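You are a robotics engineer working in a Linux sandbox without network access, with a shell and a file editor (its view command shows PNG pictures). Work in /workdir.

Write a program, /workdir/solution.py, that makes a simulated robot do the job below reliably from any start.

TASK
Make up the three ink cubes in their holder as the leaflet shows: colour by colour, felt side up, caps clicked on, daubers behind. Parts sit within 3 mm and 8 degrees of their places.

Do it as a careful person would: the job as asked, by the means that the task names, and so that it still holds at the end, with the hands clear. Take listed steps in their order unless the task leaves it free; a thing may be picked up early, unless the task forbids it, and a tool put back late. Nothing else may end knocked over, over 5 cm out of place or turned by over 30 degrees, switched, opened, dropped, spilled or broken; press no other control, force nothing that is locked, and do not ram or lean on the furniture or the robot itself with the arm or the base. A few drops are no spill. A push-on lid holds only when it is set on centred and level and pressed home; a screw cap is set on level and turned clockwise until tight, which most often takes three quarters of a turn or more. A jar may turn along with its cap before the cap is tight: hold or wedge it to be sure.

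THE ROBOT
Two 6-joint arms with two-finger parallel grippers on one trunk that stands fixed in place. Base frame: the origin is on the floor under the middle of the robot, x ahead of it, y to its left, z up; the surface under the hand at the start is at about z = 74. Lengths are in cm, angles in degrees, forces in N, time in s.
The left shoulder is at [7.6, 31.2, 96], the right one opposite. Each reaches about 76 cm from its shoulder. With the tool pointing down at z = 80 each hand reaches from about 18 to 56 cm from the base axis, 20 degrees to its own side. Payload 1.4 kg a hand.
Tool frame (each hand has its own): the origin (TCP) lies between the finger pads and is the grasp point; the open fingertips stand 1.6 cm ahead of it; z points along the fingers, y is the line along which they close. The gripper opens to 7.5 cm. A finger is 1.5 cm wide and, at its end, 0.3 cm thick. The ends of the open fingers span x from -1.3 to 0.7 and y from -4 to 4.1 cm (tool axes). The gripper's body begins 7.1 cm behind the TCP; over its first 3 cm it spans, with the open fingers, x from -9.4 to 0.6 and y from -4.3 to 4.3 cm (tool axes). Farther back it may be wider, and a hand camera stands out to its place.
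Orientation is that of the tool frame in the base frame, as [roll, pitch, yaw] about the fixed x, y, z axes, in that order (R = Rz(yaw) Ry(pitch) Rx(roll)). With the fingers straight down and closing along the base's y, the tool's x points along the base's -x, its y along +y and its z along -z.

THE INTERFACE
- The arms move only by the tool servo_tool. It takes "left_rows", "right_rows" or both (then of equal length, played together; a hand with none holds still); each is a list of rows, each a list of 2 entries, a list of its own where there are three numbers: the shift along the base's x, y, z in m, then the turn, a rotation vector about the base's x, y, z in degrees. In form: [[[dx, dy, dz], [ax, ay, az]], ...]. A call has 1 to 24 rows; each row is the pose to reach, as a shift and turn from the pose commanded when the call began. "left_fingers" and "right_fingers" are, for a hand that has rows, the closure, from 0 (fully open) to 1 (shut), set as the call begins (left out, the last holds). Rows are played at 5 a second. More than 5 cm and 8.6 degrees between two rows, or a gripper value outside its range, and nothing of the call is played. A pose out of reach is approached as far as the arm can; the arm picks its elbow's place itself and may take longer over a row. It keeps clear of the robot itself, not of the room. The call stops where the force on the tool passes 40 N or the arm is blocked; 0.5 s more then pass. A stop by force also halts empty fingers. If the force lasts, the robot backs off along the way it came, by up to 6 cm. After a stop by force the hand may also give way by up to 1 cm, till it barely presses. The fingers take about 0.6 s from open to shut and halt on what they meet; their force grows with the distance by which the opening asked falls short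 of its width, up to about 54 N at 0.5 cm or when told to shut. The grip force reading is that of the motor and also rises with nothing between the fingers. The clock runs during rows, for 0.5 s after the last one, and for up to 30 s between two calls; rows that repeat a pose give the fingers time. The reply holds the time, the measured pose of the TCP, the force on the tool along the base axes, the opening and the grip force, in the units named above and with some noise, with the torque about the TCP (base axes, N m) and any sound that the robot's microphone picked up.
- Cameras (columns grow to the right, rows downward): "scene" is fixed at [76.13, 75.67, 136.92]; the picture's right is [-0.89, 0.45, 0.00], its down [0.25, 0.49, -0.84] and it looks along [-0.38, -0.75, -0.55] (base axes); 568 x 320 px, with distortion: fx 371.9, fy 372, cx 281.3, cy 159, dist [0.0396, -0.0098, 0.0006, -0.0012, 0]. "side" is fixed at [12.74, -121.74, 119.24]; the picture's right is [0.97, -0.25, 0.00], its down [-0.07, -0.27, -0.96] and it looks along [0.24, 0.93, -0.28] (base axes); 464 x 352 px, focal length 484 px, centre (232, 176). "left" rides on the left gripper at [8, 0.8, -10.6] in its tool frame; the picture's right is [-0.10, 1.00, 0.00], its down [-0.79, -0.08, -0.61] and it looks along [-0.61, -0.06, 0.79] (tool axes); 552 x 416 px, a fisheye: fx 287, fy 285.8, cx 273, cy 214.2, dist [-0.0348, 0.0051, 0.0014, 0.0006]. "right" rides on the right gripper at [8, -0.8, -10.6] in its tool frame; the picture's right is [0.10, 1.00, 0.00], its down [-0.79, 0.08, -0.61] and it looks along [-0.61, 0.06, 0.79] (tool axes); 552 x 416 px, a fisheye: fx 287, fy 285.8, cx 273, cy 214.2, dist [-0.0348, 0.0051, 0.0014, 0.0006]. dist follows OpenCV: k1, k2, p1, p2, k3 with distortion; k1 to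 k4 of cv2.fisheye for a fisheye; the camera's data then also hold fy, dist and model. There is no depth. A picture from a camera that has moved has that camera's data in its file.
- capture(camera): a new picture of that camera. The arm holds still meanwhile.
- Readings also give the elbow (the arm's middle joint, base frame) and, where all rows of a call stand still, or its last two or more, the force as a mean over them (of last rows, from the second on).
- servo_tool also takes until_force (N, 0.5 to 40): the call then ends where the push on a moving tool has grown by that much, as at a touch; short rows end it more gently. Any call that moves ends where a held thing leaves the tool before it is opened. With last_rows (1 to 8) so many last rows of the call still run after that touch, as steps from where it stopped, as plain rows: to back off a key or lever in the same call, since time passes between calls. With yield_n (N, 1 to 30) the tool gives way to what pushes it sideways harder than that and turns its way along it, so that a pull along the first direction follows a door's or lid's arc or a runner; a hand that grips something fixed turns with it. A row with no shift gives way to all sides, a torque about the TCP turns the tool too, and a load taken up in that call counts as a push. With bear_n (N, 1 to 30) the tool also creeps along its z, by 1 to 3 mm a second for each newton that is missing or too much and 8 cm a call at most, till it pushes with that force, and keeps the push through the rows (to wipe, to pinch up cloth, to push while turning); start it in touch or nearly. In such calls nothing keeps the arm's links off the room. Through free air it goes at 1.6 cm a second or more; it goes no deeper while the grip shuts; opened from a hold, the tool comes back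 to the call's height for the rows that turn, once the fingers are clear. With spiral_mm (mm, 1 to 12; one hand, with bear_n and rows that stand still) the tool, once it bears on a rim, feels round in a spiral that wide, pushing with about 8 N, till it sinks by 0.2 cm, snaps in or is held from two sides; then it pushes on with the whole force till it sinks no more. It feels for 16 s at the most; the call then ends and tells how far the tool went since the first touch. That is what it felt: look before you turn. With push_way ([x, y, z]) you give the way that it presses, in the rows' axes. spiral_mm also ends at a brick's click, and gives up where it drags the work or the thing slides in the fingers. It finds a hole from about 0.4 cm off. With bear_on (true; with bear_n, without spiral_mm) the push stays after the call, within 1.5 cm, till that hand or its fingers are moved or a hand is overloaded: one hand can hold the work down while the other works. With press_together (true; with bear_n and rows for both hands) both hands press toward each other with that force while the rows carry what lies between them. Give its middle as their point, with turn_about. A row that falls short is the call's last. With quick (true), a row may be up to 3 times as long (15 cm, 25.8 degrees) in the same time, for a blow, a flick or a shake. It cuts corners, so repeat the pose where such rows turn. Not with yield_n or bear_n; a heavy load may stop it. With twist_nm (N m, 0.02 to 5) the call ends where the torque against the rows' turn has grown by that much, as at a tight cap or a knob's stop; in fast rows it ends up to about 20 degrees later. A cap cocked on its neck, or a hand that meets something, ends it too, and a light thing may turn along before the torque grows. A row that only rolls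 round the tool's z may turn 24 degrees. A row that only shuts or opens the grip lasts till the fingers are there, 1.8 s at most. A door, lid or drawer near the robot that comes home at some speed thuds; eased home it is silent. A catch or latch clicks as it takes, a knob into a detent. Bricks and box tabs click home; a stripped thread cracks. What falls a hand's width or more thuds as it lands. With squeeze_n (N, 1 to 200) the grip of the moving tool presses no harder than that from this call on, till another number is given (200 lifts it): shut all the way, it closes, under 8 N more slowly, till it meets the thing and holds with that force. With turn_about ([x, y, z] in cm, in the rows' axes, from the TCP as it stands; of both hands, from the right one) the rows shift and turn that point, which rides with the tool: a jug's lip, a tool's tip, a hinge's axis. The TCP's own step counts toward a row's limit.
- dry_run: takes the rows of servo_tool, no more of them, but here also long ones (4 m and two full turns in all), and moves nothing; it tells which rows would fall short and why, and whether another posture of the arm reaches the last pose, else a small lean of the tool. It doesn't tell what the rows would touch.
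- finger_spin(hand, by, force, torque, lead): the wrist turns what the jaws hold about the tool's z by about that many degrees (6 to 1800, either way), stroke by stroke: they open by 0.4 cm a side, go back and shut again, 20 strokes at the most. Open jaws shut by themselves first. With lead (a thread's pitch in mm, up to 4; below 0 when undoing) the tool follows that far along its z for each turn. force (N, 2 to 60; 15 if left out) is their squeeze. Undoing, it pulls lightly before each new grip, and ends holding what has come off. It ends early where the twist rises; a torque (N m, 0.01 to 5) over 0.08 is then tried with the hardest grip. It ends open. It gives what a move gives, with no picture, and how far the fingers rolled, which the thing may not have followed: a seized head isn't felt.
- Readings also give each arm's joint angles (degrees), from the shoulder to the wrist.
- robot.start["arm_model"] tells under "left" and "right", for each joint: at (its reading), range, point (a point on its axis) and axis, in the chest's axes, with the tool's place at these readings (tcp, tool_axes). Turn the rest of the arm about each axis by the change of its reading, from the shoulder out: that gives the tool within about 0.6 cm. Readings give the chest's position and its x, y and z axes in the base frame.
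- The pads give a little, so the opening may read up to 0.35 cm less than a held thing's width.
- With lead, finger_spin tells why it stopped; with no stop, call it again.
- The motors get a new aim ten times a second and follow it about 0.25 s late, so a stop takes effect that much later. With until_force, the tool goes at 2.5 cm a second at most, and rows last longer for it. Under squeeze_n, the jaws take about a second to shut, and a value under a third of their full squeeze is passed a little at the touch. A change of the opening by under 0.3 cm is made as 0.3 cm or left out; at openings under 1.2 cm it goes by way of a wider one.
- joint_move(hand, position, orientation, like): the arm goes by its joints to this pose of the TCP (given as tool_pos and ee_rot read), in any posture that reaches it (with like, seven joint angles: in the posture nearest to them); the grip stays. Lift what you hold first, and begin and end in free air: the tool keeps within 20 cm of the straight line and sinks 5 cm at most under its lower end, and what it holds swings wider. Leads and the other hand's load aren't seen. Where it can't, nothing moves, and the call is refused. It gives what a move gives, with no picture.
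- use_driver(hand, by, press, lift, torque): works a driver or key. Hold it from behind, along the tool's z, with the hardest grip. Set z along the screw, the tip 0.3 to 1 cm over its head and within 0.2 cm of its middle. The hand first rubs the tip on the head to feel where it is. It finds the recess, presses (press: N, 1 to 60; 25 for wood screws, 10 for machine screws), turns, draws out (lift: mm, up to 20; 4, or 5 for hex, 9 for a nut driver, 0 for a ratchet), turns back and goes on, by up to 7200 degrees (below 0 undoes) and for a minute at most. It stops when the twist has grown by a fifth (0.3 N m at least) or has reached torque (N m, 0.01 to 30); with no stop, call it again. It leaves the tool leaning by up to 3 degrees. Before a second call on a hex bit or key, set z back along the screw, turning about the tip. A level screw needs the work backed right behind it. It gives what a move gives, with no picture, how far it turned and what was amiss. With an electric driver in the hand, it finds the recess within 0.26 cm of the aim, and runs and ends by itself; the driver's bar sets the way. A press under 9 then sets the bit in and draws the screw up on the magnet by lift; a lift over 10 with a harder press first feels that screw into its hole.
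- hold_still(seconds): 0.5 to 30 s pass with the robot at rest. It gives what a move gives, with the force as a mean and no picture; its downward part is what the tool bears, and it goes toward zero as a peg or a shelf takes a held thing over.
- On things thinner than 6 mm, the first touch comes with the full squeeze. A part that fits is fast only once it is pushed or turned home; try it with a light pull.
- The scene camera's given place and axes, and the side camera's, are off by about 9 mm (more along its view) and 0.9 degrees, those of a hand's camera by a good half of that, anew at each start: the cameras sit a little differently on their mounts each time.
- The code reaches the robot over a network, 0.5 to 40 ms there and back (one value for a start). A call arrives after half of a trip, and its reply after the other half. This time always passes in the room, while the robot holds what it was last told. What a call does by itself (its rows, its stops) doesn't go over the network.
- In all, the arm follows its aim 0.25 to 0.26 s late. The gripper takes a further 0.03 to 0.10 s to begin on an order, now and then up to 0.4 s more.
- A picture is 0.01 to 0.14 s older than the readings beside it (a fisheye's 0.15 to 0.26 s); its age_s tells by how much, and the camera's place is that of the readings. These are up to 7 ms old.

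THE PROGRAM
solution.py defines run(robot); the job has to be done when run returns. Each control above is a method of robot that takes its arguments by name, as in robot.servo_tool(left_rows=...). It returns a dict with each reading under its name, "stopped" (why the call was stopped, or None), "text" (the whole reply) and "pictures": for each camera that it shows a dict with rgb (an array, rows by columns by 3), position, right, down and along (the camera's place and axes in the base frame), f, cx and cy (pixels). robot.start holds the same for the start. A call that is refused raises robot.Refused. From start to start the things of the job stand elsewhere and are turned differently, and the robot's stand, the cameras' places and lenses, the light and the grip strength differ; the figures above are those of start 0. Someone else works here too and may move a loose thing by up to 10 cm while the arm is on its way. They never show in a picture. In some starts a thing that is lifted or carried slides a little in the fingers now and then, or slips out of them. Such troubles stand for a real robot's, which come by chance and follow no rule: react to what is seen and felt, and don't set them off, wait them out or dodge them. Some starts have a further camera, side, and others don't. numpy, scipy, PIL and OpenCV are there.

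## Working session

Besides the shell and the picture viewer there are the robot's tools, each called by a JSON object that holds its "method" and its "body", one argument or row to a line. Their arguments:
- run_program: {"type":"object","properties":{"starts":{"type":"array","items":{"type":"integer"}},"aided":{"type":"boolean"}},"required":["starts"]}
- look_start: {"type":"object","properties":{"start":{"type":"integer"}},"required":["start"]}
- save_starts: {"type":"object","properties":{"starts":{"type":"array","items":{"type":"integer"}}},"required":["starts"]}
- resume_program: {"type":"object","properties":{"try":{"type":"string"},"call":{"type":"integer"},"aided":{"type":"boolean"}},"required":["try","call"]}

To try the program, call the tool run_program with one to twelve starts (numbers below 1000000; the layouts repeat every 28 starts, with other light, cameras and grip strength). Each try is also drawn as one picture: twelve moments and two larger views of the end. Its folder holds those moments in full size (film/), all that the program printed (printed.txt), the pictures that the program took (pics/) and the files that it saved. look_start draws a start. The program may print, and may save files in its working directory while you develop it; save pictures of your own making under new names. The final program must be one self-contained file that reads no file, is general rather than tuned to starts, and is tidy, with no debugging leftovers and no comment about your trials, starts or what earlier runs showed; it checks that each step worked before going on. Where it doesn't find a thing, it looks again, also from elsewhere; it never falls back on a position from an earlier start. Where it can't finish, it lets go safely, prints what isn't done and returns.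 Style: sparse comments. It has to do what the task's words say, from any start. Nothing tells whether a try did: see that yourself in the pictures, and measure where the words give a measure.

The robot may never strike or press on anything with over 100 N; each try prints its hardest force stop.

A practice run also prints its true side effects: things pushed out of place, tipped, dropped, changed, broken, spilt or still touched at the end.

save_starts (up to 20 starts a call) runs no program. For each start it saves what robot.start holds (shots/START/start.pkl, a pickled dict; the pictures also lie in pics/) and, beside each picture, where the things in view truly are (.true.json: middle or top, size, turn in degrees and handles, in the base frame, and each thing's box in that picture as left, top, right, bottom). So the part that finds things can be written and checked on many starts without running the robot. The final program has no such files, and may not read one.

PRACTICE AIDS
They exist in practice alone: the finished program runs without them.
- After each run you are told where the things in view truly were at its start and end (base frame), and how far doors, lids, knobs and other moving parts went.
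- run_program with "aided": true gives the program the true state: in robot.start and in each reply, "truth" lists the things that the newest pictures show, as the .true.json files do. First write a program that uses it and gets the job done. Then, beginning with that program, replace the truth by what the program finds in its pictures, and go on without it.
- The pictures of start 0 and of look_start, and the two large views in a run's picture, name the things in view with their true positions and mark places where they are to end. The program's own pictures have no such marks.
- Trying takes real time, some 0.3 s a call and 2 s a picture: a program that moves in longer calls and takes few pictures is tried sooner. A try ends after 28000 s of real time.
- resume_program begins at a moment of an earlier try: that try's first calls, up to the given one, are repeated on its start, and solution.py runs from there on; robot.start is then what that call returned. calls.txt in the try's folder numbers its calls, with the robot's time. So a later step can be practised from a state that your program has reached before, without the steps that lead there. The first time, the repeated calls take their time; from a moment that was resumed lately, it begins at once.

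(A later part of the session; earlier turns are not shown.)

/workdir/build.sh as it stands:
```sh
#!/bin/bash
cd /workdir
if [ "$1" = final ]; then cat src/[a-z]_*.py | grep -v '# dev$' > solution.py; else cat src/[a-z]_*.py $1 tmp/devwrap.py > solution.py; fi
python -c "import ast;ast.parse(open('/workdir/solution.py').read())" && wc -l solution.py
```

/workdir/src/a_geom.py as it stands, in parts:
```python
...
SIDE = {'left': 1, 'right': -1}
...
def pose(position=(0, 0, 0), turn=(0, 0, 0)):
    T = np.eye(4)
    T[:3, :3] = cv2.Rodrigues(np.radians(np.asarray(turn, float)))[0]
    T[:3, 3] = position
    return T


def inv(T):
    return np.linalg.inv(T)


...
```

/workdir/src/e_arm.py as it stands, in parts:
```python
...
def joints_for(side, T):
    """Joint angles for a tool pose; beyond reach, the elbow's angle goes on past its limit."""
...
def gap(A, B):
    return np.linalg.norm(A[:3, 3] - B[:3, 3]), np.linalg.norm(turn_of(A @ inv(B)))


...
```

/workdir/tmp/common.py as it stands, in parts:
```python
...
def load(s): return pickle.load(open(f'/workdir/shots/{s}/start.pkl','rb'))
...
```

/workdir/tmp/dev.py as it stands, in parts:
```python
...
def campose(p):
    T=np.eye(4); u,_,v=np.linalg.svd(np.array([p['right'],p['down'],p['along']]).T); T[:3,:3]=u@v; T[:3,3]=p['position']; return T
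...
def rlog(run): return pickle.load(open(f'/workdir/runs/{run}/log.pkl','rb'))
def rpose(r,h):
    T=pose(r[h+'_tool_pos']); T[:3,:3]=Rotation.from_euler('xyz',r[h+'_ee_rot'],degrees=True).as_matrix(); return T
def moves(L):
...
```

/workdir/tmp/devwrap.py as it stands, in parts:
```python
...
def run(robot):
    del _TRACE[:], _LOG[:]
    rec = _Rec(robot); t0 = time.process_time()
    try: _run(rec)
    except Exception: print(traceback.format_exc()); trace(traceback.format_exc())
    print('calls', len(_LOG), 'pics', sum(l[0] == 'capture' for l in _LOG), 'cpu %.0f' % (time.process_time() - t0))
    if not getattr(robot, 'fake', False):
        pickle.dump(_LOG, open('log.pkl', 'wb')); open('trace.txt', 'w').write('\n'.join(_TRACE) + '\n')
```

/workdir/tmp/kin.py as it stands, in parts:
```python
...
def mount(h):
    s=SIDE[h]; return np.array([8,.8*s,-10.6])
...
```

```bash
cd /workdir/tmp && python - <<'E'
import pickle
h=pickle.load(open('hf.pkl','rb')); print(type(h)); 
print(list(h.items())[:2] if isinstance(h,dict) else h[:2])
E
grep -n "hf.pkl" *.py
```

```text
<class 'list'>
[('left', array([35.94,  8.9 , 98.85]), array([[ 0.09985049,  0.78225288,  0.61490675],
       [ 0.99498576, -0.07491993, -0.06625961],
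       [-0.005763  ,  0.61843952, -0.78581127]]), array([[ 0.11874554,  0.9929238 ,  0.00134772],
       [ 0.78837899, -0.09510863,  0.60779348],
       [ 0.60362079, -0.07111025, -0.79409399]]), array([-14.10430003,  -4.44433706,  26.33575435]), {'stopped': None, 'text': "t: 5.1\nleft_tool_pos: [44.0, 7.99, 88.19]\nleft_ee_rot: [-179.6, 0.4, 179.9]\nleft_contact_force: [-1.3, 1.0, -0.4]\nleft_mean force: [-1.73, 0.86, -0.52]\nleft_moment: [-0.06, 0.02, 0.01]\nleft_width: 7.49\nleft_gripper_force: 0.0\nleft_joint angles: [27.4, 50.5, 0.0, 54.6, 74.5, 89.8, 27.2]\nleft_elbow: [25.9, 19.69, 112.8]\nright_tool_pos: [27.38, -44.5, 101.21]\nright_ee_rot: [-179.4, 0.1, 179.8]\nright_contact_force: [0.2, -0.4, 0.8]\nright_mean force: [0.06, 0.16, -0.1]\nright_moment: [0.0, 0.01, -0.02]\nright_width: 7.49\nright_gripper_force: 0.0\nright_joint angles: [-29.1, 5.1, 0.0, 91.9, 82.5, 90.5, -28.9]\nright_elbow: [9.8, -32.11, 122.28]\nleft joints allow a turn about the tool's z of: [150.0, -90.0]\nchest position: [-0.01, -0.0, 96.01]\nchest axes: [[1.0, 0.0, 0.0], [0.0, 1.0, 0.0], [0.0, 0.0, 1.0]]", 't': 5.1, 'left_tool_pos': [44.0, 7.99, 88.19], 'left_ee_rot': [-179.6, 0.4, 179.9], 'left_contact_force': [-1.3, 1.0, -0.4], 'left_mean force': [-1.73, 0.86, -0.52], 'left_moment': [-0.06, 0.02, 0.01], 'left_width': 7.49, 'left_gripper_force': 0.0, 'left_joint angles': [27.4, 50.5, 0.0, 54.6, 74.5, 89.8, 27.2], 'left_elbow': [25.9, 19.69, 112.8], 'right_tool_pos': [27.38, -44.5, 101.21], 'right_ee_rot': [-179.4, 0.1, 179.8], 'right_contact_force': [0.2, -0.4, 0.8], 'right_mean force': [0.06, 0.16, -0.1], 'right_moment': [0.0, 0.01, -0.02], 'right_width': 7.49, 'right_gripper_force': 0.0, 'right_joint angles': [-29.1, 5.1, 0.0, 91.9, 82.5, 90.5, -28.9], 'right_elbow': [9.8, -32.11, 122.28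], "left joints allow a turn about the tool's z of": [150.0, -90.0], 'chest position': [-0.01, -0.0, 96.01], 'chest axes': [[1.0, 0.0, 0.0], [0.0, 1.0, 0.0], [0.0, 0.0, 1.0]], 'truth': [{'name': 'orange cube base', 'centre': [42.3, -41.5, 75.0], 'size': [4.0, 4.0, 2.1], 'yaw': 44.0, 'tilt': 0, 'foot_top_z': [74.0, 76.1]}, {'name': 'orange felt insert', 'centre': [57.5, -22.2, 74.7], 'size': [2.8, 2.8, 1.5], 'yaw': 8.0, 'tilt': 0, 'foot_top_z': [74.0, 75.5]}, {'name': 'orange ink dauber', 'centre': [49.3, 17.0, 76.4], 'size': [2.2, 2.2, 4.8], 'yaw': -2.0, 'tilt': 0, 'foot_top_z': [74.0, 78.7]}, {'name': 'purple cube base', 'centre': [35.8, 19.8, 75.0], 'size': [4.0, 4.0, 2.1], 'yaw': -6.0, 'tilt': 0, 'foot_top_z': [74.0, 76.1]}, {'name': 'purple felt insert', 'centre': [45.5, 26.5, 74.7], 'size': [2.8, 2.8, 1.5], 'yaw': 116.0, 'tilt': 0, 'foot_top_z': [74.0, 75.5]}, {'name': 'purple ink dauber', 'centre': [54.3, -27.4, 76.4], 'size': [2.2, 2.2, 4.8], 'yaw': -81.0, 'tilt': 0, 'foot_top_z': [74.0, 78.7]}, {'name': 'teal cube base', 'centre': [53.1, 30.2, 75.0], 'size': [4.0, 4.0, 2.1], 'yaw': 111.0, 'tilt': 0, 'foot_top_z': [74.0, 76.1]}, {'name': 'teal felt insert', 'centre': [39.7, 6.7, 74.7], 'size': [2.8, 2.8, 1.5], 'yaw': -32.0, 'tilt': 0, 'foot_top_z': [74.0, 75.5]}, {'name': 'teal ink dauber', 'centre': [58.4, -9.1, 76.4], 'size': [2.2, 2.2, 4.8], 'yaw': 4.0, 'tilt': 0, 'foot_top_z': [74.0, 78.7]}, {'name': 'orange cube cap', 'centre': [42.1, 14.6, 74.8], 'size': [4.0, 4.0, 1.6], 'yaw': -79.0, 'tilt': 0, 'foot_top_z': [74.0, 75.6]}, {'name': 'purple cube cap', 'centre': [33.5, -18.5, 74.8], 'size': [4.0, 4.0, 1.6], 'yaw': -119.0, 'tilt': 0, 'foot_top_z': [74.0, 75.6]}, {'name': 'teal cube cap', 'centre': [57.3, 17.1, 74.8], 'size': [4.0, 4.0, 1.6], 'yaw': -111.0, 'tilt':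 0, 'foot_top_z': [74.0, 75.6]}, {'name': 'ink cube leaflet', 'centre': [78.3, 0.5, 87.3], 'size': [42.0, 19.3, 26.5], 'yaw': -87.0, 'tilt': 0, 'foot_top_z': [74.0, 100.5]}]}, np.float64(0.0814596916836203), np.int64(173)), ('left', array([36.23,  0.8 , 93.27]), array([[ 0.09349675,  0.66702771,  0.73914301],
       [ 0.99548974, -0.07462084, -0.05858256],
       [ 0.01607928,  0.74128656, -0.67099604]]), array([[ 0.11353849,  0.99296633,  0.0335691 ],
       [ 0.67515826, -0.10189879,  0.7306011 ],
       [ 0.72888294, -0.06028689, -0.68197885]]), array([-6.29634057, -5.17682247, 19.95317799]), {'stopped': None, 'text': "t: 6.9\nleft_tool_pos: [45.98, -0.04, 84.08]\nleft_ee_rot: [-179.9, 10.1, -179.9]\nleft_contact_force: [-1.0, 1.1, 0.3]\nleft_mean force: [-1.23, 0.55, -0.54]\nleft_moment: [-0.01, 0.0, -0.04]\nleft_width: 7.49\nleft_gripper_force: 0.0\nleft_joint angles: [35.9, 60.0, 0.0, 45.2, 66.6, 95.9, 35.6]\nleft_elbow: [26.1, 15.4, 109.22]\nright_tool_pos: [27.37, -44.51, 101.2]\nright_ee_rot: [-179.4, 0.1, 179.8]\nright_contact_force: [0.5, -1.0, -0.7]\nright_mean force: [0.33, 0.04, 0.24]\nright_moment: [0.02, 0.0, -0.02]\nright_width: 7.49\nright_gripper_force: 0.0\nright_joint angles: [-29.1, 5.1, 0.0, 91.9, 82.5, 90.5, -28.9]\nright_elbow: [9.8, -32.11, 122.28]\nleft joints allow a turn about the tool's z of: [160.0, -80.0]\nchest position: [-0.01, -0.0, 96.01]\nchest axes: [[1.0, 0.0, 0.0], [0.0, 1.0, 0.0], [0.0, 0.0, 1.0]]", 't': 6.9, 'left_tool_pos': [45.98, -0.04, 84.08], 'left_ee_rot': [-179.9, 10.1, -179.9], 'left_contact_force': [-1.0, 1.1, 0.3], 'left_mean force': [-1.23, 0.55, -0.54], 'left_moment': [-0.01, 0.0, -0.04], 'left_width': 7.49, 'left_gripper_force': 0.0, 'left_joint angles': [35.9, 60.0, 0.0, 45.2, 66.6, 95.9, 35.6], 'left_elbow': [26.1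, 15.4, 109.22], 'right_tool_pos': [27.37, -44.51, 101.2], 'right_ee_rot': [-179.4, 0.1, 179.8], 'right_contact_force': [0.5, -1.0, -0.7], 'right_mean force': [0.33, 0.04, 0.24], 'right_moment': [0.02, 0.0, -0.02], 'right_width': 7.49, 'right_gripper_force': 0.0, 'right_joint angles': [-29.1, 5.1, 0.0, 91.9, 82.5, 90.5, -28.9], 'right_elbow': [9.8, -32.11, 122.28], "left joints allow a turn about the tool's z of": [160.0, -80.0], 'chest position': [-0.01, -0.0, 96.01], 'chest axes': [[1.0, 0.0, 0.0], [0.0, 1.0, 0.0], [0.0, 0.0, 1.0]], 'truth': [{'name': 'orange cube base', 'centre': [42.3, -41.5, 75.0], 'size': [4.0, 4.0, 2.1], 'yaw': 44.0, 'tilt': 0, 'foot_top_z': [74.0, 76.1]}, {'name': 'orange felt insert', 'centre': [57.5, -22.2, 74.7], 'size': [2.8, 2.8, 1.5], 'yaw': 8.0, 'tilt': 0, 'foot_top_z': [74.0, 75.5]}, {'name': 'orange ink dauber', 'centre': [49.3, 17.0, 76.4], 'size': [2.2, 2.2, 4.8], 'yaw': -2.0, 'tilt': 0, 'foot_top_z': [74.0, 78.7]}, {'name': 'purple cube base', 'centre': [35.8, 19.8, 75.0], 'size': [4.0, 4.0, 2.1], 'yaw': -6.0, 'tilt': 0, 'foot_top_z': [74.0, 76.1]}, {'name': 'purple felt insert', 'centre': [45.5, 26.5, 74.7], 'size': [2.8, 2.8, 1.5], 'yaw': 116.0, 'tilt': 0, 'foot_top_z': [74.0, 75.5]}, {'name': 'purple ink dauber', 'centre': [54.3, -27.4, 76.4], 'size': [2.2, 2.2, 4.8], 'yaw': -81.0, 'tilt': 0, 'foot_top_z': [74.0, 78.7]}, {'name': 'teal cube base', 'centre': [53.1, 30.2, 75.0], 'size': [4.0, 4.0, 2.1], 'yaw': 111.0, 'tilt': 0, 'foot_top_z': [74.0, 76.1]}, {'name': 'teal felt insert', 'centre': [39.7, 6.7, 74.7], 'size': [2.8, 2.8, 1.5], 'yaw': -32.0, 'tilt': 0, 'foot_top_z': [74.0, 75.5]}, {'name': 'teal ink dauber', 'centre': [58.4, -9.1, 76.4], 'size': [2.2, 2.2, 4.8], 'yaw': 4.0, 'tilt': 0, 'foot_top_z': [74.0, 78.7]}, {'name': 'orange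 cube cap', 'centre': [42.1, 14.6, 74.8], 'size': [4.0, 4.0, 1.6], 'yaw': -79.0, 'tilt': 0, 'foot_top_z': [74.0, 75.6]}, {'name': 'purple cube cap', 'centre': [33.5, -18.5, 74.8], 'size': [4.0, 4.0, 1.6], 'yaw': -119.0, 'tilt': 0, 'foot_top_z': [74.0, 75.6]}, {'name': 'teal cube cap', 'centre': [57.3, 17.1, 74.8], 'size': [4.0, 4.0, 1.6], 'yaw': -111.0, 'tilt': 0, 'foot_top_z': [74.0, 75.6]}, {'name': 'ink cube leaflet', 'centre': [78.3, 0.5, 87.3], 'size': [42.0, 19.3, 26.5], 'yaw': -87.0, 'tilt': 0, 'foot_top_z': [74.0, 100.5]}]}, np.float64(0.08614565008448243), np.int64(230))]
hfit.py:79:    pickle.dump([(f[2][1],f[0].p,f[0].R,f[1][0],f[1][1],f[2][3],np.median(abs(f[1][5])),f[1][2].sum()) for f in F],open('hf.pkl','wb'))
kin.py:15:  H=pickle.load(open('hf.pkl','rb'))
kin2.py:2:H=pickle.load(open('hf.pkl','rb')); L=pickle.load(open('../runs/005_start0/log.pkl','rb'))
scale.py:3:H=pickle.load(open('hf.pkl','rb')); th=truth(0)
```

{"method": "run_program", "body": {
  "starts": [1,2],
  "aided": true
}}

```text
start 1: the program ran to its end; ended at 312 s after 201 calls; force stops 0; side effects: none; picture: runs/012_start1/film.png
truly, at the start (base frame, cm): orange cube base middle [41.8, -20.1, 75.0], turned -89.0 degrees; orange felt insert middle [35.5, -29.7, 74.7], turned -42.0 degrees; orange ink dauber middle [44.5, 11.5, 76.4], turned -102.0 degrees; purple cube base middle [41.1, -5.8, 75.0], turned -51.0 degrees; purple felt insert middle [77.8, 29.7, 74.7], turned 9.0 degrees; purple ink dauber middle [53.1, -32.8, 76.4], turned -166.0 degrees; teal cube base middle [41.3, 2.7, 75.0], turned -30.0 degrees; teal felt insert middle [61.9, -15.7, 74.7], turned -62.0 degrees; teal ink dauber middle [58.7, -26.6, 76.4], turned 17.0 degrees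; orange cube cap middle [47.0, 24.3, 74.8], turned 18.0 degrees; purple cube cap middle [42.5, -13.1, 74.8], turned -101.0 degrees; teal cube cap middle [54.6, 24.7, 74.8], turned 88.0 degrees
truly, at the end (base frame, cm): orange cube base middle [51.8, 2.4, 76.4], turned -90.0 degrees; orange felt insert middle [35.5, -29.7, 74.7], turned -42.0 degrees; orange ink dauber middle [44.5, 11.5, 76.4], turned -102.0 degrees; purple cube base middle [51.8, -5.1, 76.4], turned -90.0 degrees; purple felt insert middle [75.9, 29.5, 75.4], turned 8.0 degrees; purple ink dauber middle [53.1, -32.8, 76.4], turned -166.0 degrees; teal cube base middle [51.7, -12.6, 76.4], turned -90.0 degrees; teal felt insert middle [51.7, -12.6, 77.4], turned -90.0 degrees; teal ink dauber middle [58.7, -26.6, 76.4], turned 17.0 degrees; orange cube cap middle [47.0, 24.3, 74.8], turned 18.0 degrees; purple cube cap middle [42.5, -13.1, 74.8], turned -101.0 degrees; teal cube cap middle [54.6, 24.7, 74.8], turned 88.0 degrees
purple base: the grip has to be planned anew
teal felt: the holder is not seen well
purple felt: it is not where it was
purple felt: it is not where it was
purple felt: it is not where it was
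purple felt: it is not where it was
purple felt: it is not where it was
purple felt: it is not where it was
Not done: purple felt, orange felt, teal cap, purple cap, orange cap, teal dauber, purple dauber, orange dauber
calls 202 pics 64 cpu 8

start 2: the program ran to its end; ended at 5 s after 3 calls; force stops 0; side effects: none; picture: runs/012_start2/film.png
truly, at the start (base frame, cm): orange cube base middle [25.6, -12.3, 75.0], turned 101.0 degrees; orange felt insert middle [47.4, -43.8, 74.7], turned -120.0 degrees; orange ink dauber middle [60.6, 10.1, 76.4], turned -79.0 degrees; purple cube base middle [54.4, 11.9, 75.0], turned 31.0 degrees; purple felt insert middle [60.5, -1.7, 74.7], turned 106.0 degrees; purple ink dauber middle [58.5, -25.6, 76.4], turned 132.0 degrees; teal cube base middle [29.7, -0.6, 75.0], turned 53.0 degrees; teal felt insert middle [49.0, -25.2, 74.7], turned -71.0 degrees; teal ink dauber middle [57.2, -8.9, 76.4], turned 8.0 degrees; orange cube cap middle [37.2, 8.0, 74.8], turned 117.0 degrees; purple cube cap middle [36.3, -19.3, 74.8], turned 90.0 degrees; teal cube cap middle [58.9, 20.5, 74.8], turned -69.0 degrees
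truly, at the end (base frame, cm): orange cube base middle [25.6, -12.3, 75.0], turned 101.0 degrees; orange felt insert middle [47.4, -43.8, 74.7], turned -120.0 degrees; orange ink dauber middle [60.6, 10.1, 76.4], turned -79.0 degrees; purple cube base middle [54.4, 11.9, 75.0], turned 31.0 degrees; purple felt insert middle [60.5, -1.7, 74.7], turned 106.0 degrees; purple ink dauber middle [58.5, -25.6, 76.4], turned 132.0 degrees; teal cube base middle [29.7, -0.6, 75.0], turned 53.0 degrees; teal felt insert middle [49.0, -25.2, 74.7], turned -71.0 degrees; teal ink dauber middle [57.2, -8.9, 76.4], turned 8.0 degrees; orange cube cap middle [37.2, 8.0, 74.8], turned 117.0 degrees; purple cube cap middle [36.3, -19.3, 74.8], turned 90.0 degrees; teal cube cap middle [58.9, 20.5, 74.8], turned -69.0 degrees; ink cube leaflet middle [78.7, -9.4, 87.3], turned -86.0 degrees
Traceback (most recent call last):
  File "solution.py", line 1410, in run
    try: _run(rec)
         ~~~~^^^^^
  File "solution.py", line 1386, in run
    Job(robot).work()
    ~~~~~~~~~~~~~~~^^
  File "solution.py", line 1372, in work
    self.scene.survey()
    ~~~~~~~~~~~~~~~~~^^
  File "solution.py", line 957, in survey
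    visit(arm, tool)
    ~~~~~^^^^^^^^^^^
  File "solution.py", line 938, in visit
    view = self.look_from(arm, tool)
  File "solution.py", line 921, in look_from
    arm.travel(tool, TABLE + 12, opening=7.5)
    ~~~~~~~~~~^^^^^^^^^^^^^^^^^^^^^^^^^^^^^^^
  File "solution.py", line 720, in travel
    self.glide(self.line(start, above, 2.5) + path + self.line(over, target, 2.0), 4.0, **options)
    ~~~~~~~~~~^^^^^^^^^^^^^^^^^^^^^^^^^^^^^^^^^^^^^^^^^^^^^^^^^^^^^^^^^^^^^^^^^^^^^^^^^^^^^^^^^^^^
  File "solution.py", line 674, in glide
    raise Trouble(self.reply['stopped'] or 'a pose was out of reach')
<run_path>.Trouble: a pose was out of reach

calls 4 pics 1 cpu 0
```

```bash
cd /workdir && grep -v '^\.' runs/012_start1/trace.txt | cut -c1-190; cat runs/012_start2/trace.txt | cut -c1-400 | head -8
```

```text
grep: runs/012_start1/trace.txt: No such file or directory
cat: runs/012_start2/trace.txt: No such file or directory
```

```bash
cd /workdir && ls runs/012_start1 runs/012_start2; cat runs/012_start1/printed.txt | tail -3
```

```text
runs/012_start1:
calls.txt
film
film.png
pics
printed.txt
solution.py

runs/012_start2:
calls.txt
film
film.png
pics
printed.txt
solution.py
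purple felt: it is not where it was
Not done: purple felt, orange felt, teal cap, purple cap, orange cap, teal dauber, purple dauber, orange dauber
calls 202 pics 64 cpu 8
```

```bash
cd /workdir && sed -i "s/if not getattr(robot, 'fake', False):/if 'fake' not in robot.start:/" tmp/devwrap.py && ./build.sh && cat runs/012_start2/calls.txt
```

```text
1414 solution.py
1 2.5 s servo_tool
2 2.5 s capture
3 4.7 s servo_tool
```

{"method": "run_program", "body": {
  "starts": [1,2],
  "aided": true
}}

```text
start 1: the program ran to its end; ended at 742 s after 538 calls; force stops 1, the hardest at 40 N; side effects: none; picture: runs/013_start1/film.png
truly, at the start (base frame, cm): orange cube base middle [41.8, -20.1, 75.0], turned -89.0 degrees; orange felt insert middle [35.5, -29.7, 74.7], turned -42.0 degrees; orange ink dauber middle [44.5, 11.5, 76.4], turned -102.0 degrees; purple cube base middle [41.1, -5.8, 75.0], turned -51.0 degrees; purple felt insert middle [77.8, 29.7, 74.7], turned 9.0 degrees; purple ink dauber middle [53.1, -32.8, 76.4], turned -166.0 degrees; teal cube base middle [41.3, 2.7, 75.0], turned -30.0 degrees; teal felt insert middle [61.9, -15.7, 74.7], turned -62.0 degrees; teal ink dauber middle [58.7, -26.6, 76.4], turned 17.0 degrees; orange cube cap middle [47.0, 24.3, 74.8], turned 18.0 degrees; purple cube cap middle [42.5, -13.1, 74.8], turned -101.0 degrees; teal cube cap middle [54.6, 24.7, 74.8], turned 88.0 degrees
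truly, at the end (base frame, cm): orange cube base middle [51.8, 2.5, 76.3], turned -90.0 degrees; orange felt insert middle [51.8, 2.4, 77.4], turned -90.0 degrees; orange ink dauber middle [57.6, 2.4, 77.7], turned -84.0 degrees; purple cube base middle [51.8, -5.0, 76.3], turned -90.0 degrees; purple felt insert middle [51.8, -5.0, 77.4], turned -90.0 degrees; purple ink dauber middle [57.6, -5.1, 77.7], turned -151.0 degrees; teal cube base middle [51.7, -12.5, 76.3], turned -90.0 degrees; teal felt insert middle [51.7, -12.5, 77.4], turned -91.0 degrees; teal ink dauber middle [57.6, -12.6, 77.7], turned 20.0 degrees; orange cube cap middle [51.8, 2.5, 77.7], turned 0.0 degrees; purple cube cap middle [51.8, -5.0, 77.7], turned -90.0 degrees; teal cube cap middle [51.7, -12.5, 77.7], turned -90.0 degrees
teal felt: it is not where it was
teal felt: it is not where it was
teal felt: the grip has to be planned anew
teal felt: stopped in row 3 (right hand): the force on the tool passed its limit at 40 N (the readings are from after the stop); the commanded pose is now the measured one
teal felt: the holder is not seen well
calls 539 pics 128 cpu 12

start 2: the program ran to its end; ended at 5 s after 3 calls; force stops 0; side effects: none; picture: runs/013_start2/film.png
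truly, at the start (base frame, cm): orange cube base middle [25.6, -12.3, 75.0], turned 101.0 degrees; orange felt insert middle [47.4, -43.8, 74.7], turned -120.0 degrees; orange ink dauber middle [60.6, 10.1, 76.4], turned -79.0 degrees; purple cube base middle [54.4, 11.9, 75.0], turned 31.0 degrees; purple felt insert middle [60.5, -1.7, 74.7], turned 106.0 degrees; purple ink dauber middle [58.5, -25.6, 76.4], turned 132.0 degrees; teal cube base middle [29.7, -0.6, 75.0], turned 53.0 degrees; teal felt insert middle [49.0, -25.2, 74.7], turned -71.0 degrees; teal ink dauber middle [57.2, -8.9, 76.4], turned 8.0 degrees; orange cube cap middle [37.2, 8.0, 74.8], turned 117.0 degrees; purple cube cap middle [36.3, -19.3, 74.8], turned 90.0 degrees; teal cube cap middle [58.9, 20.5, 74.8], turned -69.0 degrees
truly, at the end (base frame, cm): orange cube base middle [25.6, -12.3, 75.0], turned 101.0 degrees; orange felt insert middle [47.4, -43.8, 74.7], turned -120.0 degrees; orange ink dauber middle [60.6, 10.1, 76.4], turned -79.0 degrees; purple cube base middle [54.4, 11.9, 75.0], turned 31.0 degrees; purple felt insert middle [60.5, -1.7, 74.7], turned 106.0 degrees; purple ink dauber middle [58.5, -25.6, 76.4], turned 132.0 degrees; teal cube base middle [29.7, -0.6, 75.0], turned 53.0 degrees; teal felt insert middle [49.0, -25.2, 74.7], turned -71.0 degrees; teal ink dauber middle [57.2, -8.9, 76.4], turned 8.0 degrees; orange cube cap middle [37.2, 8.0, 74.8], turned 117.0 degrees; purple cube cap middle [36.3, -19.3, 74.8], turned 90.0 degrees; teal cube cap middle [58.9, 20.5, 74.8], turned -69.0 degrees; ink cube leaflet middle [78.7, -9.4, 87.3], turned -86.0 degrees
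Traceback (most recent call last):
  File "solution.py", line 1410, in run
    try: _run(rec)
         ~~~~^^^^^
  File "solution.py", line 1386, in run
    Job(robot).work()
    ~~~~~~~~~~~~~~~^^
  File "solution.py", line 1372, in work
    self.scene.survey()
    ~~~~~~~~~~~~~~~~~^^
  File "solution.py", line 957, in survey
    visit(arm, tool)
    ~~~~~^^^^^^^^^^^
  File "solution.py", line 938, in visit
    view = self.look_from(arm, tool)
  File "solution.py", line 921, in look_from
    arm.travel(tool, TABLE + 12, opening=7.5)
    ~~~~~~~~~~^^^^^^^^^^^^^^^^^^^^^^^^^^^^^^^
  File "solution.py", line 720, in travel
    self.glide(self.line(start, above, 2.5) + path + self.line(over, target, 2.0), 4.0, **options)
    ~~~~~~~~~~^^^^^^^^^^^^^^^^^^^^^^^^^^^^^^^^^^^^^^^^^^^^^^^^^^^^^^^^^^^^^^^^^^^^^^^^^^^^^^^^^^^^
  File "solution.py", line 674, in glide
    raise Trouble(self.reply['stopped'] or 'a pose was out of reach')
<run_path>.Trouble: a pose was out of reach

calls 4 pics 1 cpu 0
```

```bash
cd /workdir && grep -v '^\.' runs/013_start1/trace.txt | cut -c1-190; cd tmp; python - <<'E'
from dev import *
L=rlog('013_start2'); print(L[3][2]['text'][-900:]); print(len(L[3][1]['left_rows']))
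E
```

```text
   26       RESYNC
   28       RESYNC
   34       RESYNC
   36       RESYNC
   43 survey [53.37 -3.03 76.00  0.00  0.00  2.14] 12 sights 6 12 tips 2
   43 teal base
   43   pick right [42.40  3.98 76.57] heading 60 pitch 15 open 5.8 cost 2.3
   51   seat right heading 2 margin 38 tip 0.82
   53    held 47 56 [-0.04 -0.03 -0.04 -0.04 -0.17  0.09] | slid 45 53 [ 0.07 -0.00 -0.11 -0.13 -2.86  0.18]  w 3.94
   58    sunk [-0.12  0.16  0.88  1.04  0.80 -0.38]
   68    sunk [-0.08 -0.05  0.21  0.27  0.56 -0.17]
   72    seated 47 58 [ 0.02 -0.03  0.07 -0.09 -0.17  0.01]
   72 purple base
   72   pick right [42.31 -4.24 76.57] heading 39 pitch 20 open 5.8 cost 2.4
   80   seat right heading 2 margin 37 tip 0.75
   90    sunk [-0.13 -0.06  0.26  0.25  0.87 -0.21]
   94    seated 40 56 [-0.01 -0.04  0.04 -0.15 -0.12 -0.18]
   94 orange base
   94   pick right [ 43.55 -18.66  76.54] heading 6 pitch 30 open 5.8 cost 3.4
  102   seat right heading 2 margin 33 tip 0.76
  113    sunk [-0.09 -0.06  0.16 -0.06  0.59 -0.28]
  117    seated 36 55 [-0.05 -0.01 -0.01 -0.30  0.02  0.31]
  117 teal felt
  117   pick right [ 63.90 -13.03  76.49] heading 27 pitch 30 open 4.6 cost 5.1
  119    sight 33 44 [-0.56  0.10  0.29 -0.03 -0.02  6.00]
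  121    sight 22 42 [ 0.36 -0.03 -0.65 -0.11  0.00 -0.34]
  121   TROUBLE it is not where it was
  123       RESYNC
  124    noted teal felt [ 79.28 -24.87  74.00] 0.04
  124   drag right [ 79.28 -24.87  74.00] (54, np.float64(90.0))
  126       RESYNC
  127    sight 0 45 [-0.00  0.00  0.00  0.00  0.00 -0.00]
  127   TROUBLE it is not where it was
  130    noted teal felt [ 64.02 -13.65  74.00] 0.15
  130   pick right [ 63.62 -13.86  76.49] heading 27 pitch 30 open 4.6 cost 5.2
  131       RESYNC
  136   TROUBLE the grip has to be planned anew
  137   drag right [ 64.01 -13.03  73.65] (30, np.float64(90.0))
  138       RESYNC
  139    by [ 1.34 -4.82  0.00]
  143       RESYNC
  150   pick right [ 64.39 -17.62  76.49] heading 33 pitch 30 open 4.6 cost 4.3
  151       RESYNC
  153       RESYNC
  154       RESYNC
  155       RESYNC
  156       RESYNC
  157       RESYNC
  158       RESYNC
  159   !! stopped in row 3 (right hand): the force on the tool passed its limit at 40 N (the readings are from after the stop); the commanded pose is now the measured one []
  159   TROUBLE stopped in row 3 (right hand): the force on the tool passed its limit at 40 N (the readings are from after the stop); the commanded pose is now the measured one
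  160   pick right [ 64.51 -16.91  75.81] heading 29 pitch 30 open 4.6 cost 5.2
  163       RESYNC
  169       RESYNC
  174       unsettled 0.39 0.67
  177   seat right heading 2 margin 65 tip 1.03
  179    holder 0 161 [-0.00  0.00 -0.00  0.00 -0.00 -0.00]
  179   TROUBLE the holder is not seen well
  180   set down right [30.00  2.00 74.00]
  188   pick right [29.82  1.58 76.52] heading 53 pitch 15 open 4.6 cost 2.2
  189       RESYNC
  201   seat right heading 2 margin 36 tip 0.74
  206       RESYNC
  211    sunk [-0.13 -0.09  0.17 -0.01  0.14 -0.22]
  215    seated 41 45 [ 0.03 -0.07 -0.06  0.11  0.32  0.01]
  215 purple felt
  216   drag left [77.93 33.01 74.00] (51, np.float64(-90.0))
  219    by [-8.59  2.70  0.00]
  226   pick left [69.33 35.64 76.40] heading 15 pitch 40 open 4.6 cost 3.4
  241   set down left [30.00  0.00 74.00]
  251   pick right [29.86 -0.56 76.52] heading 39 pitch 20 open 4.6 cost 2.6
  253    noted purple felt [30.38  1.16 74.00] 0.62
  262   seat right heading 2 margin 36 tip 0.73
  270       RESYNC
  275    sunk [ 0.25  0.18  0.80  0.30 -0.59 -0.02]
  277       RESYNC
  288    sunk [-0.14 -0.11  0.21  0.15  0.63 -0.26]
  292    seated 44 45 [ 0.03 -0.07 -0.02  0.05  0.03 -0.04]
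  292 orange felt
  292   pick right [ 37.87 -28.60  76.49] heading 48 pitch 30 open 4.6 cost 3.8
  293       RESYNC
  304   seat right heading 2 margin 32 tip 0.86
  316    sunk [-0.09 -0.07  0.08  0.20  0.17 -0.01]
  320    seated 29 46 [ 0.03  0.02 -0.01 -0.12  0.94 -0.07]
  320 teal cap
  322   pick left [54.98 27.11 76.15] heading 87 pitch 0 open 5.8 cost 1.1
  333   set down left [32.00 -2.00 74.00]
  343   pick right [31.73 -2.16 76.22] heading 39 pitch 15 open 5.8 cost 2.2
  353   seat right heading 2 margin 36 tip 0.49
  361    sunk [ 0.11  0.06  0.12  0.65 -0.70  0.15]
  365    seated 88 96 [ 0.09  0.06  0.14 -0.34  0.38 -0.08]
  365   press right pitch 11
  367    seated 75 95 [ 0.05  0.06  0.19 -0.09  0.37  0.12]
  375   !! None ['heard: snap']
  375       force 23 [-2.0, 0.1, 24.9] [ 0.38 -0.07  0.09 -0.18  0.58  0.10]
  377       RESYNC
  379    seated 71 94 [-0.07  0.01  0.07 -0.26  0.28 -0.07]
  379 purple cap
  379   pick right [ 43.88 -10.83  76.22] heading -9 pitch 20 open 5.8 cost 2.7
  382       RESYNC
  394   seat right heading 2 margin 36 tip 0.68
  403    sunk [-0.01  0.07  0.15  0.19  0.16  0.22]
  407    seated 84 95 [ 0.13  0.06  0.08 -0.37 -0.03  0.25]
  407   press right pitch 17
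  409    seated 87 93 [ 0.08  0.07  0.15 -0.13 -0.21 -0.01]
  418   !! None ['heard: snap']
  418       force 14 [-1.9, -1.0, 16.1] [ 0.46 -0.03  0.08  0.09  0.80 -0.12]
  420       RESYNC
  421       RESYNC
  422    seated 78 94 [-0.00  0.01  0.11 -0.25  0.58  0.10]
  422 orange cap
  424   pick left [46.81 26.39 76.22] heading 24 pitch 20 open 5.8 cost 2.5
  432   seat left heading 2 margin 41 tip 0.31
  441    sunk [ 0.07 -0.07  0.14 -0.51  0.03 -0.00]
  445    seated 85 97 [ 0.10 -0.04  0.08  0.07  0.32 -0.22]
  445   press left pitch 14
  447    seated 78 96 [ 0.09 -0.07  0.11 -0.19 -0.53 -0.37]
  456   !! None ['heard: snap']
  456       force 17 [-1.1, 0.9, 16.0] [ 0.23 -0.08  0.45 -0.19  0.62  0.09]
  460    seated 77 97 [-0.02 -0.00  0.03  0.21  0.17 -0.23]
  460 teal dauber
  462   pick right [ 60.37 -24.23  78.26] heading -0 pitch 25 open 4.0 cost 2.9
  470   seat right heading 2 margin 35 tip 2.14
  480    sunk [-0.02 -0.02  0.03  0.41  0.32  0.19]
  484    seated 42 42 [-0.03 -0.03  0.01 -0.03  0.04  0.04]
  484 purple dauber
  484   pick right [ 54.91 -30.83  78.24] heading -0 pitch 30 open 4.0 cost 3.2
  485       RESYNC
  487       RESYNC
  496   seat right heading 17 margin 32 tip 2.51
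  505    sunk [ 0.19 -0.03  0.06  0.38 -0.01  0.09]
  509    seated 46 47 [-0.04 -0.06  0.02 -0.13 -0.02 -0.10]
  509 orange dauber
  511   pick left [44.83 13.81 78.24] heading -30 pitch 30 open 4.0 cost 3.2
  519    held 44 57 [-0.08 -0.03  0.00 -0.22 -0.32  0.00] | slid 49 57 [-0.09 -0.03  0.02 -0.38 -1.25  0.04]  w 2.13
  519   seat left heading -13 margin 39 tip 2.34
  532    sunk [-0.29 -0.01  0.06 -0.16  0.75  0.01]
  536    seated 42 49 [-0.03 -0.01  0.06  0.12 -0.44  0.02]
t: 4.7
left_tool_pos: [43.6, -0.82, 89.26]
left_ee_rot: [179.4, 20.5, 173.9]
left_contact_force: [-2.7, 2.6, -1.5]
left_moment: [-0.02, -0.01, 0.0]
left_width: 7.51
left_gripper_force: 0.1
left_joint angles: [40.6, 42.9, 0.0, 65.0, 55.2, 101.9, 32.9]
left_elbow: [21.2, 16.99, 115.3]
left hand out of reach, approached as far as the arm can: row 6 (row 6: the arm would meet the other arm; short by 1.8 cm and 2.0 degrees)
right_tool_pos: [31.1, -11.81, 95.99]
right_ee_rot: [179.9, -0.3, -179.9]
right_contact_force: [-0.2, 0.4, -0.3]
right_moment: [0.02, -0.01, 0.01]
right_width: 7.51
right_gripper_force: 0.1
right_joint angles: [31.5, 16.7, 0.0, 90.1, 73.5, 89.7, 31.5]
right_elbow: [14.19, -24.98, 121.29]
left joints allow a turn about the tool's z of: [0.0, -80.0]
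chest position: [-0.0, 0.01, 96.01]
chest axes: [[1.0, 0.0, 0.0], [0.0, 1.0, 0.0], [0.0, 0.0, 1.0]]
11
```

```bash
cd /workdir/tmp && cat > lag.py <<'E'
from dev import *
def lags(run,upto=10**9):
    L=rlog(run); out={h:[] for h in SIDE}
    for i,h,k,c0,c,prev,r in moves(L):
        if r['stopped'] or i>upto: break
        s=SIDE[h]; qc=joints_for(s,c); qr=joints_for(s,rpose(r,h)); qp=joints_for(s,rpose(prev,h))
        # direction of the last part of the motion
        rows=k[h+'_rows']; Ts=[]
        for d,a in rows:
            T=pose(turn=a)@c0; T[:3,3]=c0[:3,3]+np.array(d)*100; Ts.append(joints_for(s,T))
        Ts=np.array([joints_for(s,c0)]+Ts)
        last=np.zeros(6)
        for j in range(6):
            d=Ts[-1,j]-Ts[:,j]; m=np.nonzero(abs(d)>1.0)[0]; last[j]=np.sign(d[m[-1]]) if len(m) else 0
        out[h].append((i,qc-qr,last,qr,gap(c,rpose(r,h))[0]))
    return out
if __name__=='__main__':
    o=lags(sys.argv[1],int(sys.argv[2]))
    for h in o:
        print(h)
        for i,e,l,q,g in o[h][:26]: print(i,e,l.astype(int),q.round(0).astype(int),'%.2f'%g)
E
python lag.py 013_start1 57
```

```text
left
1 [ 0.08  0.31 -0.41 -0.08  0.18 -0.22] [ 0  1 -1 -1  1 -1] [29 31 72 66 92  9] 0.19
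3 [-0.03 -0.16  0.91 -0.67  0.    0.02] [ 1  1  1 -1  1  1] [ 42  58  45  56 106  39] 0.29
5 [ 0.09 -0.25 -0.31 -0.01  0.19  0.16] [ 0  0  1 -1  0  1] [ 43  58  47  55 107  42] 0.44
7 [-0.15  0.05  0.1  -0.17 -0.24 -0.29] [-1  0  1 -1 -1 -1] [37 58 44 56 89 -1] 0.13
9 [-0.08  0.15 -1.65  0.84 -0.16 -0.2 ] [-1  1  1 -1 -1 -1] [ 30  64  36  63  71 -44] 0.70
11 [-0.03 -0.16 -0.36  0.19  0.27  0.23] [-1 -1  1 -1  1  1] [20 36 75 47 88 -2] 0.33
13 [ 0.1  -0.15  0.03  0.12  0.05  0.22] [ 1 -1  1  1  1  1] [37 20 90 69 90 14] 0.11
15 [-0.07  0.66 -0.78  0.44 -0.29 -0.21] [-1  1 -1 -1 -1 -1] [ 2 32 84 39 87 -5] 0.20
17 [ 0.03 -0.12 -0.44  0.25  0.16  0.1 ] [-1 -1 -1  1  1  1] [-15  30  80  59  89  -2] 0.30
19 [ 0.1   0.18 -0.13  0.15  0.1  -0.28] [ 1 -1  1  1  1 -1] [-13   2 113  66  90 -10] 0.01
21 [-0.1  -0.08 -0.45  0.33 -0.12 -0.18] [-1  0 -1  1  0 -1] [-31   1 108  71  90 -28] 0.23
right
22 [ 0.05 -0.1   0.6  -0.65  0.32  0.43] [ 1  1 -1 -1  1  1] [29 36 63 69 92  9] 0.20
24 [ 0.04  0.5  -0.4   0.06  0.08  0.34] [ 1  1  1 -1  1  1] [ 34  64  34  77 108  65] 0.26
26 [-0.13  0.21 -1.59 -0.29 -0.21  0.02] [-1 -1  1 -1 -1 -1] [ 32  45  74  45 104  29] 1.10
28 [-0.12 -0.76  1.53 -0.73 -0.29 -0.16] [-1  1  1 -1 -1  0] [29 65 31 73 98 29] 0.13
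30 [-0.13 -0.69  1.34 -0.99 -0.27 -0.27] [-1 -1  1 -1 -1 -1] [ 26  59  43  67  87 -14] 0.06
32 [-0.09  0.34 -1.01  0.32 -0.18 -0.07] [-1  1  1 -1 -1 -1] [ 21  63  38  72  73 -57] 0.27
34 [-0.02 -0.09 -1.31  0.58  0.33  0.39] [-1 -1  1 -1  1  1] [18 34 81 48 87 -7] 0.80
36 [-0.04  0.18 -0.12  0.11  0.06  0.19] [ 1 -1  1  1  1  1] [35 18 93 72 90 10] 0.04
38 [ 0.07  0.03  0.14 -0.44 -0.23  0.01] [-1  1 -1 -1 -1 -1] [-1 31 87 42 86 -9] 0.17
40 [ 0.01  0.03 -0.57  0.47 -0.06 -0.03] [-1 -1 -1  1  1  1] [-16  29  83  60  89  -6] 0.24
42 [ 0.02  0.11  0.09  0.25  0.25 -0.28] [ 1 -1  1  1  0 -1] [-15   1 116  67  89 -14] 0.18
44 [ 0.01  0.25  0.1  -0.08  0.02 -0.12] [ 1  1  1 -1 -1 -1] [ 41  53  64  52  85 -19] 0.26
46 [ 0.    0.59 -0.15  0.15 -0.42 -0.21] [ 0  1  1 -1  0 -1] [ 42  56  67  47  85 -21] 0.45
48 [ 0.06  0.58 -0.21  0.06 -0.3   0.06] [ 0  1  0 -1  0  0] [ 42  58  67  45  85 -21] 0.42
49 [-0.02  0.34  0.02  0.   -0.13 -0.01] [0 0 0 0 0 0] [ 42  58  67  45  85 -21] 0.31
50 [ 0.07 -0.48  0.01  0.01  0.17  0.3 ] [ 0 -1 -1  1  0  0] [ 42  55  64  51  85 -21] 0.40
52 [-0.22 -0.    0.71 -0.58 -0.03  0.11] [-1  1  1 -1  1  1] [21 58 55 56 95 17] 0.37
54 [-0.18 -0.4   0.2  -0.03 -0.34 -0.08] [-1 -1  1 -1 -1  0] [19 53 72 39 92 17] 0.25
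55 [-0.12  0.72  0.08 -0.09 -0.12 -0.01] [0 1 0 0 0 0] [19 53 72 39 92 17] 0.67
56 [-0.39  0.99  1.17  2.66  1.08 -0.5 ] [0 0 1 1 1 0] [19 52 74 38 92 17] 2.65
57 [ 0.14  1.94  1.91 -1.99  1.07 -0.07] [ 1  1 -1 -1  1  0] [20 60 58 53 94 17] 2.54
```

```bash
cd /workdir/tmp && cat > l9.py <<'E'
from dev import *
for run in sys.argv[1:]:
  L=rlog(run); mount={h:inv(rpose(L[0][2],h))@campose(L[0][2]['pictures'][h]) for h in SIDE}
  g=[]
  for i,(n,k,r) in enumerate(L):
    if n=='capture' and L[i-1][0]=='servo_tool':
        h=k['camera']; a=rpose(L[i-1][2],h)@mount[h]; b=campose(r['pictures'][h]); g.append((i,*gap(a,b),r['pictures'][h]['age_s']))
  g=np.array(g); print(run,np.percentile(g[:,1:],[50,90,100],axis=0)); print(L[2][2].keys(), L[2][2]['text'][:200])
E
python l9.py 013_start1 011_start0; grep -n "gap" ../runs/013_start1/trace.txt | awk '{printf "%s:%s ", $2, $4}' | cut -c1-2600
```

```text
013_start1 [[0.04 0.07 0.21]
 [0.1  0.11 0.22]
 [0.27 0.16 0.23]]
dict_keys(['stopped', 'text', 'taken', 'truth', 'pictures']) taken
011_start0 [[0.04 0.09 0.18]
 [0.09 0.13 0.19]
 [0.13 0.2  0.2 ]]
dict_keys(['stopped', 'text', 'taken', 'truth', 'pictures']) taken
1:0.19 3:0.29 5:0.44 7:0.13 9:0.70 11:0.33 13:0.11 15:0.20 17:0.30 19:0.01 21:0.23 22:0.20 24:0.26 26:1.10 28:1.22 30:0.12 32:0.38 34:0.88 36:0.82 38:0.17 40:0.27 42:0.19 44:0.23 46:0.43 48:0.40 50:0.44 52:0.33 54:0.28 60:0.61 62:0.44 63:0.43 64:0.44 71:0.42 73:0.33 75:0.18 77:0.29 79:0.40 81:0.16 83:0.37 84:0.46 85:0.29 86:0.41 93:0.62 95:0.18 97:0.12 99:0.22 101:0.37 103:0.17 105:0.61 106:0.24 107:0.20 108:0.29 109:0.28 116:0.43 118:0.18 120:0.36 123:2.24 126:1.86 129:0.44 131:0.96 133:0.18 134:0.23 135:0.34 138:1.44 140:0.13 141:0.41 142:0.77 143:1.03 144:0.11 145:0.06 149:0.03 151:2.86 153:2.39 154:1.44 155:1.39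 156:1.31 157:1.28 158:1.22 161:0.45 163:1.10 164:0.27 166:0.27 167:0.56 168:0.80 169:0.92 170:0.12 171:0.21 172:0.28 173:0.31 174:0.46 176:0.25 178:0.38 181:0.67 183:0.71 184:0.71 188:0.27 189:0.82 191:0.15 192:0.22 194:0.04 195:0.31 196:0.38 197:0.55 198:0.56 200:0.62 202:0.05 204:0.50 205:0.71 206:0.80 207:0.11 214:0.07 216:0.46 218:0.42 220:0.28 221:0.23 225:0.39 227:0.26 229:0.24 230:0.23 232:0.18 233:0.13 234:0.22 235:0.18 236:0.32 237:0.30 238:0.25 240:0.48 243:0.10 245:0.14 249:0.34 251:0.25 252:0.67 254:0.61 255:0.62 257:0.75 258:0.80 259:0.74 261:0.28 263:0.66 265:0.10 266:0.09 267:0.17 268:0.45 269:0.66 270:0.88 271:0.25 277:1.09 279:0.35 280:0.20 281:0.47 282:0.57 283:0.59 284:0.61 291:0.17 293:0.84 295:0.10 296:0.17 298:0.12 299:0.20 300:0.29 301:0.22 303:0.37 305:0.33 307:0.31 308:0.34 309:0.23 310:0.24 311:0.27 312:0.22 319:0.70 322:0.18 323:0.32 325:0.15 326:0.23 328:0.35 329:0.21 330:0.27 332:0.59 335:0.25 337:0.25 341:0.54 343:0.11 344:0.20 346:0.16 348:0.15 349:0.14 350:0.07 352:0.42 354:0.11 356:0.36 357:0.40 364:0.57 366:0.51 368:0.17 377:0.85 378:0.80 380:0.74 382:0.93 383:0.02 384:0.09 386:0.15 387:0.12 388:0.19 389:0.31 390:0.44 391:0.45 393:0.55 395:0.25 397:0.50 398:0.57 399:0.57 406:0.66 408:0.35 410:0.17 411:0.03 412:0.09 413:0.20 414:0.21 420:1.38 421:1.26 424:0.26 425:0.22 427:0.13 429:0.25 431:0.36 433:0.31 435:0.43 436:0.33 437:0.27 444:0.59 446:0.46 448:0.20 449:0.46 450:0.27 451:0.23 458:0.12 459:0.43 462:0.15 463:0.24 465:0.25 467:0.36 469:0.64 471:0.68 473:0.52 474:0.24 475:0.15 476:0.13 483:0.70 485:1.00 487:1.10 488:0.16 489:0.14 491:0.20 492:0.10 493:0.09 495:0.66 497:0.48 499:0.33 500:0.27 501:0.31 508:0.72 511:0.24 512:0.15 514:0.17 516:0.24 518:0.43 520:0.26 522:0.48 523:0.58 524:0.61 525:0.68 526:0.43 527:0.31 528:0.29 535:0.58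 538:0.20 
```

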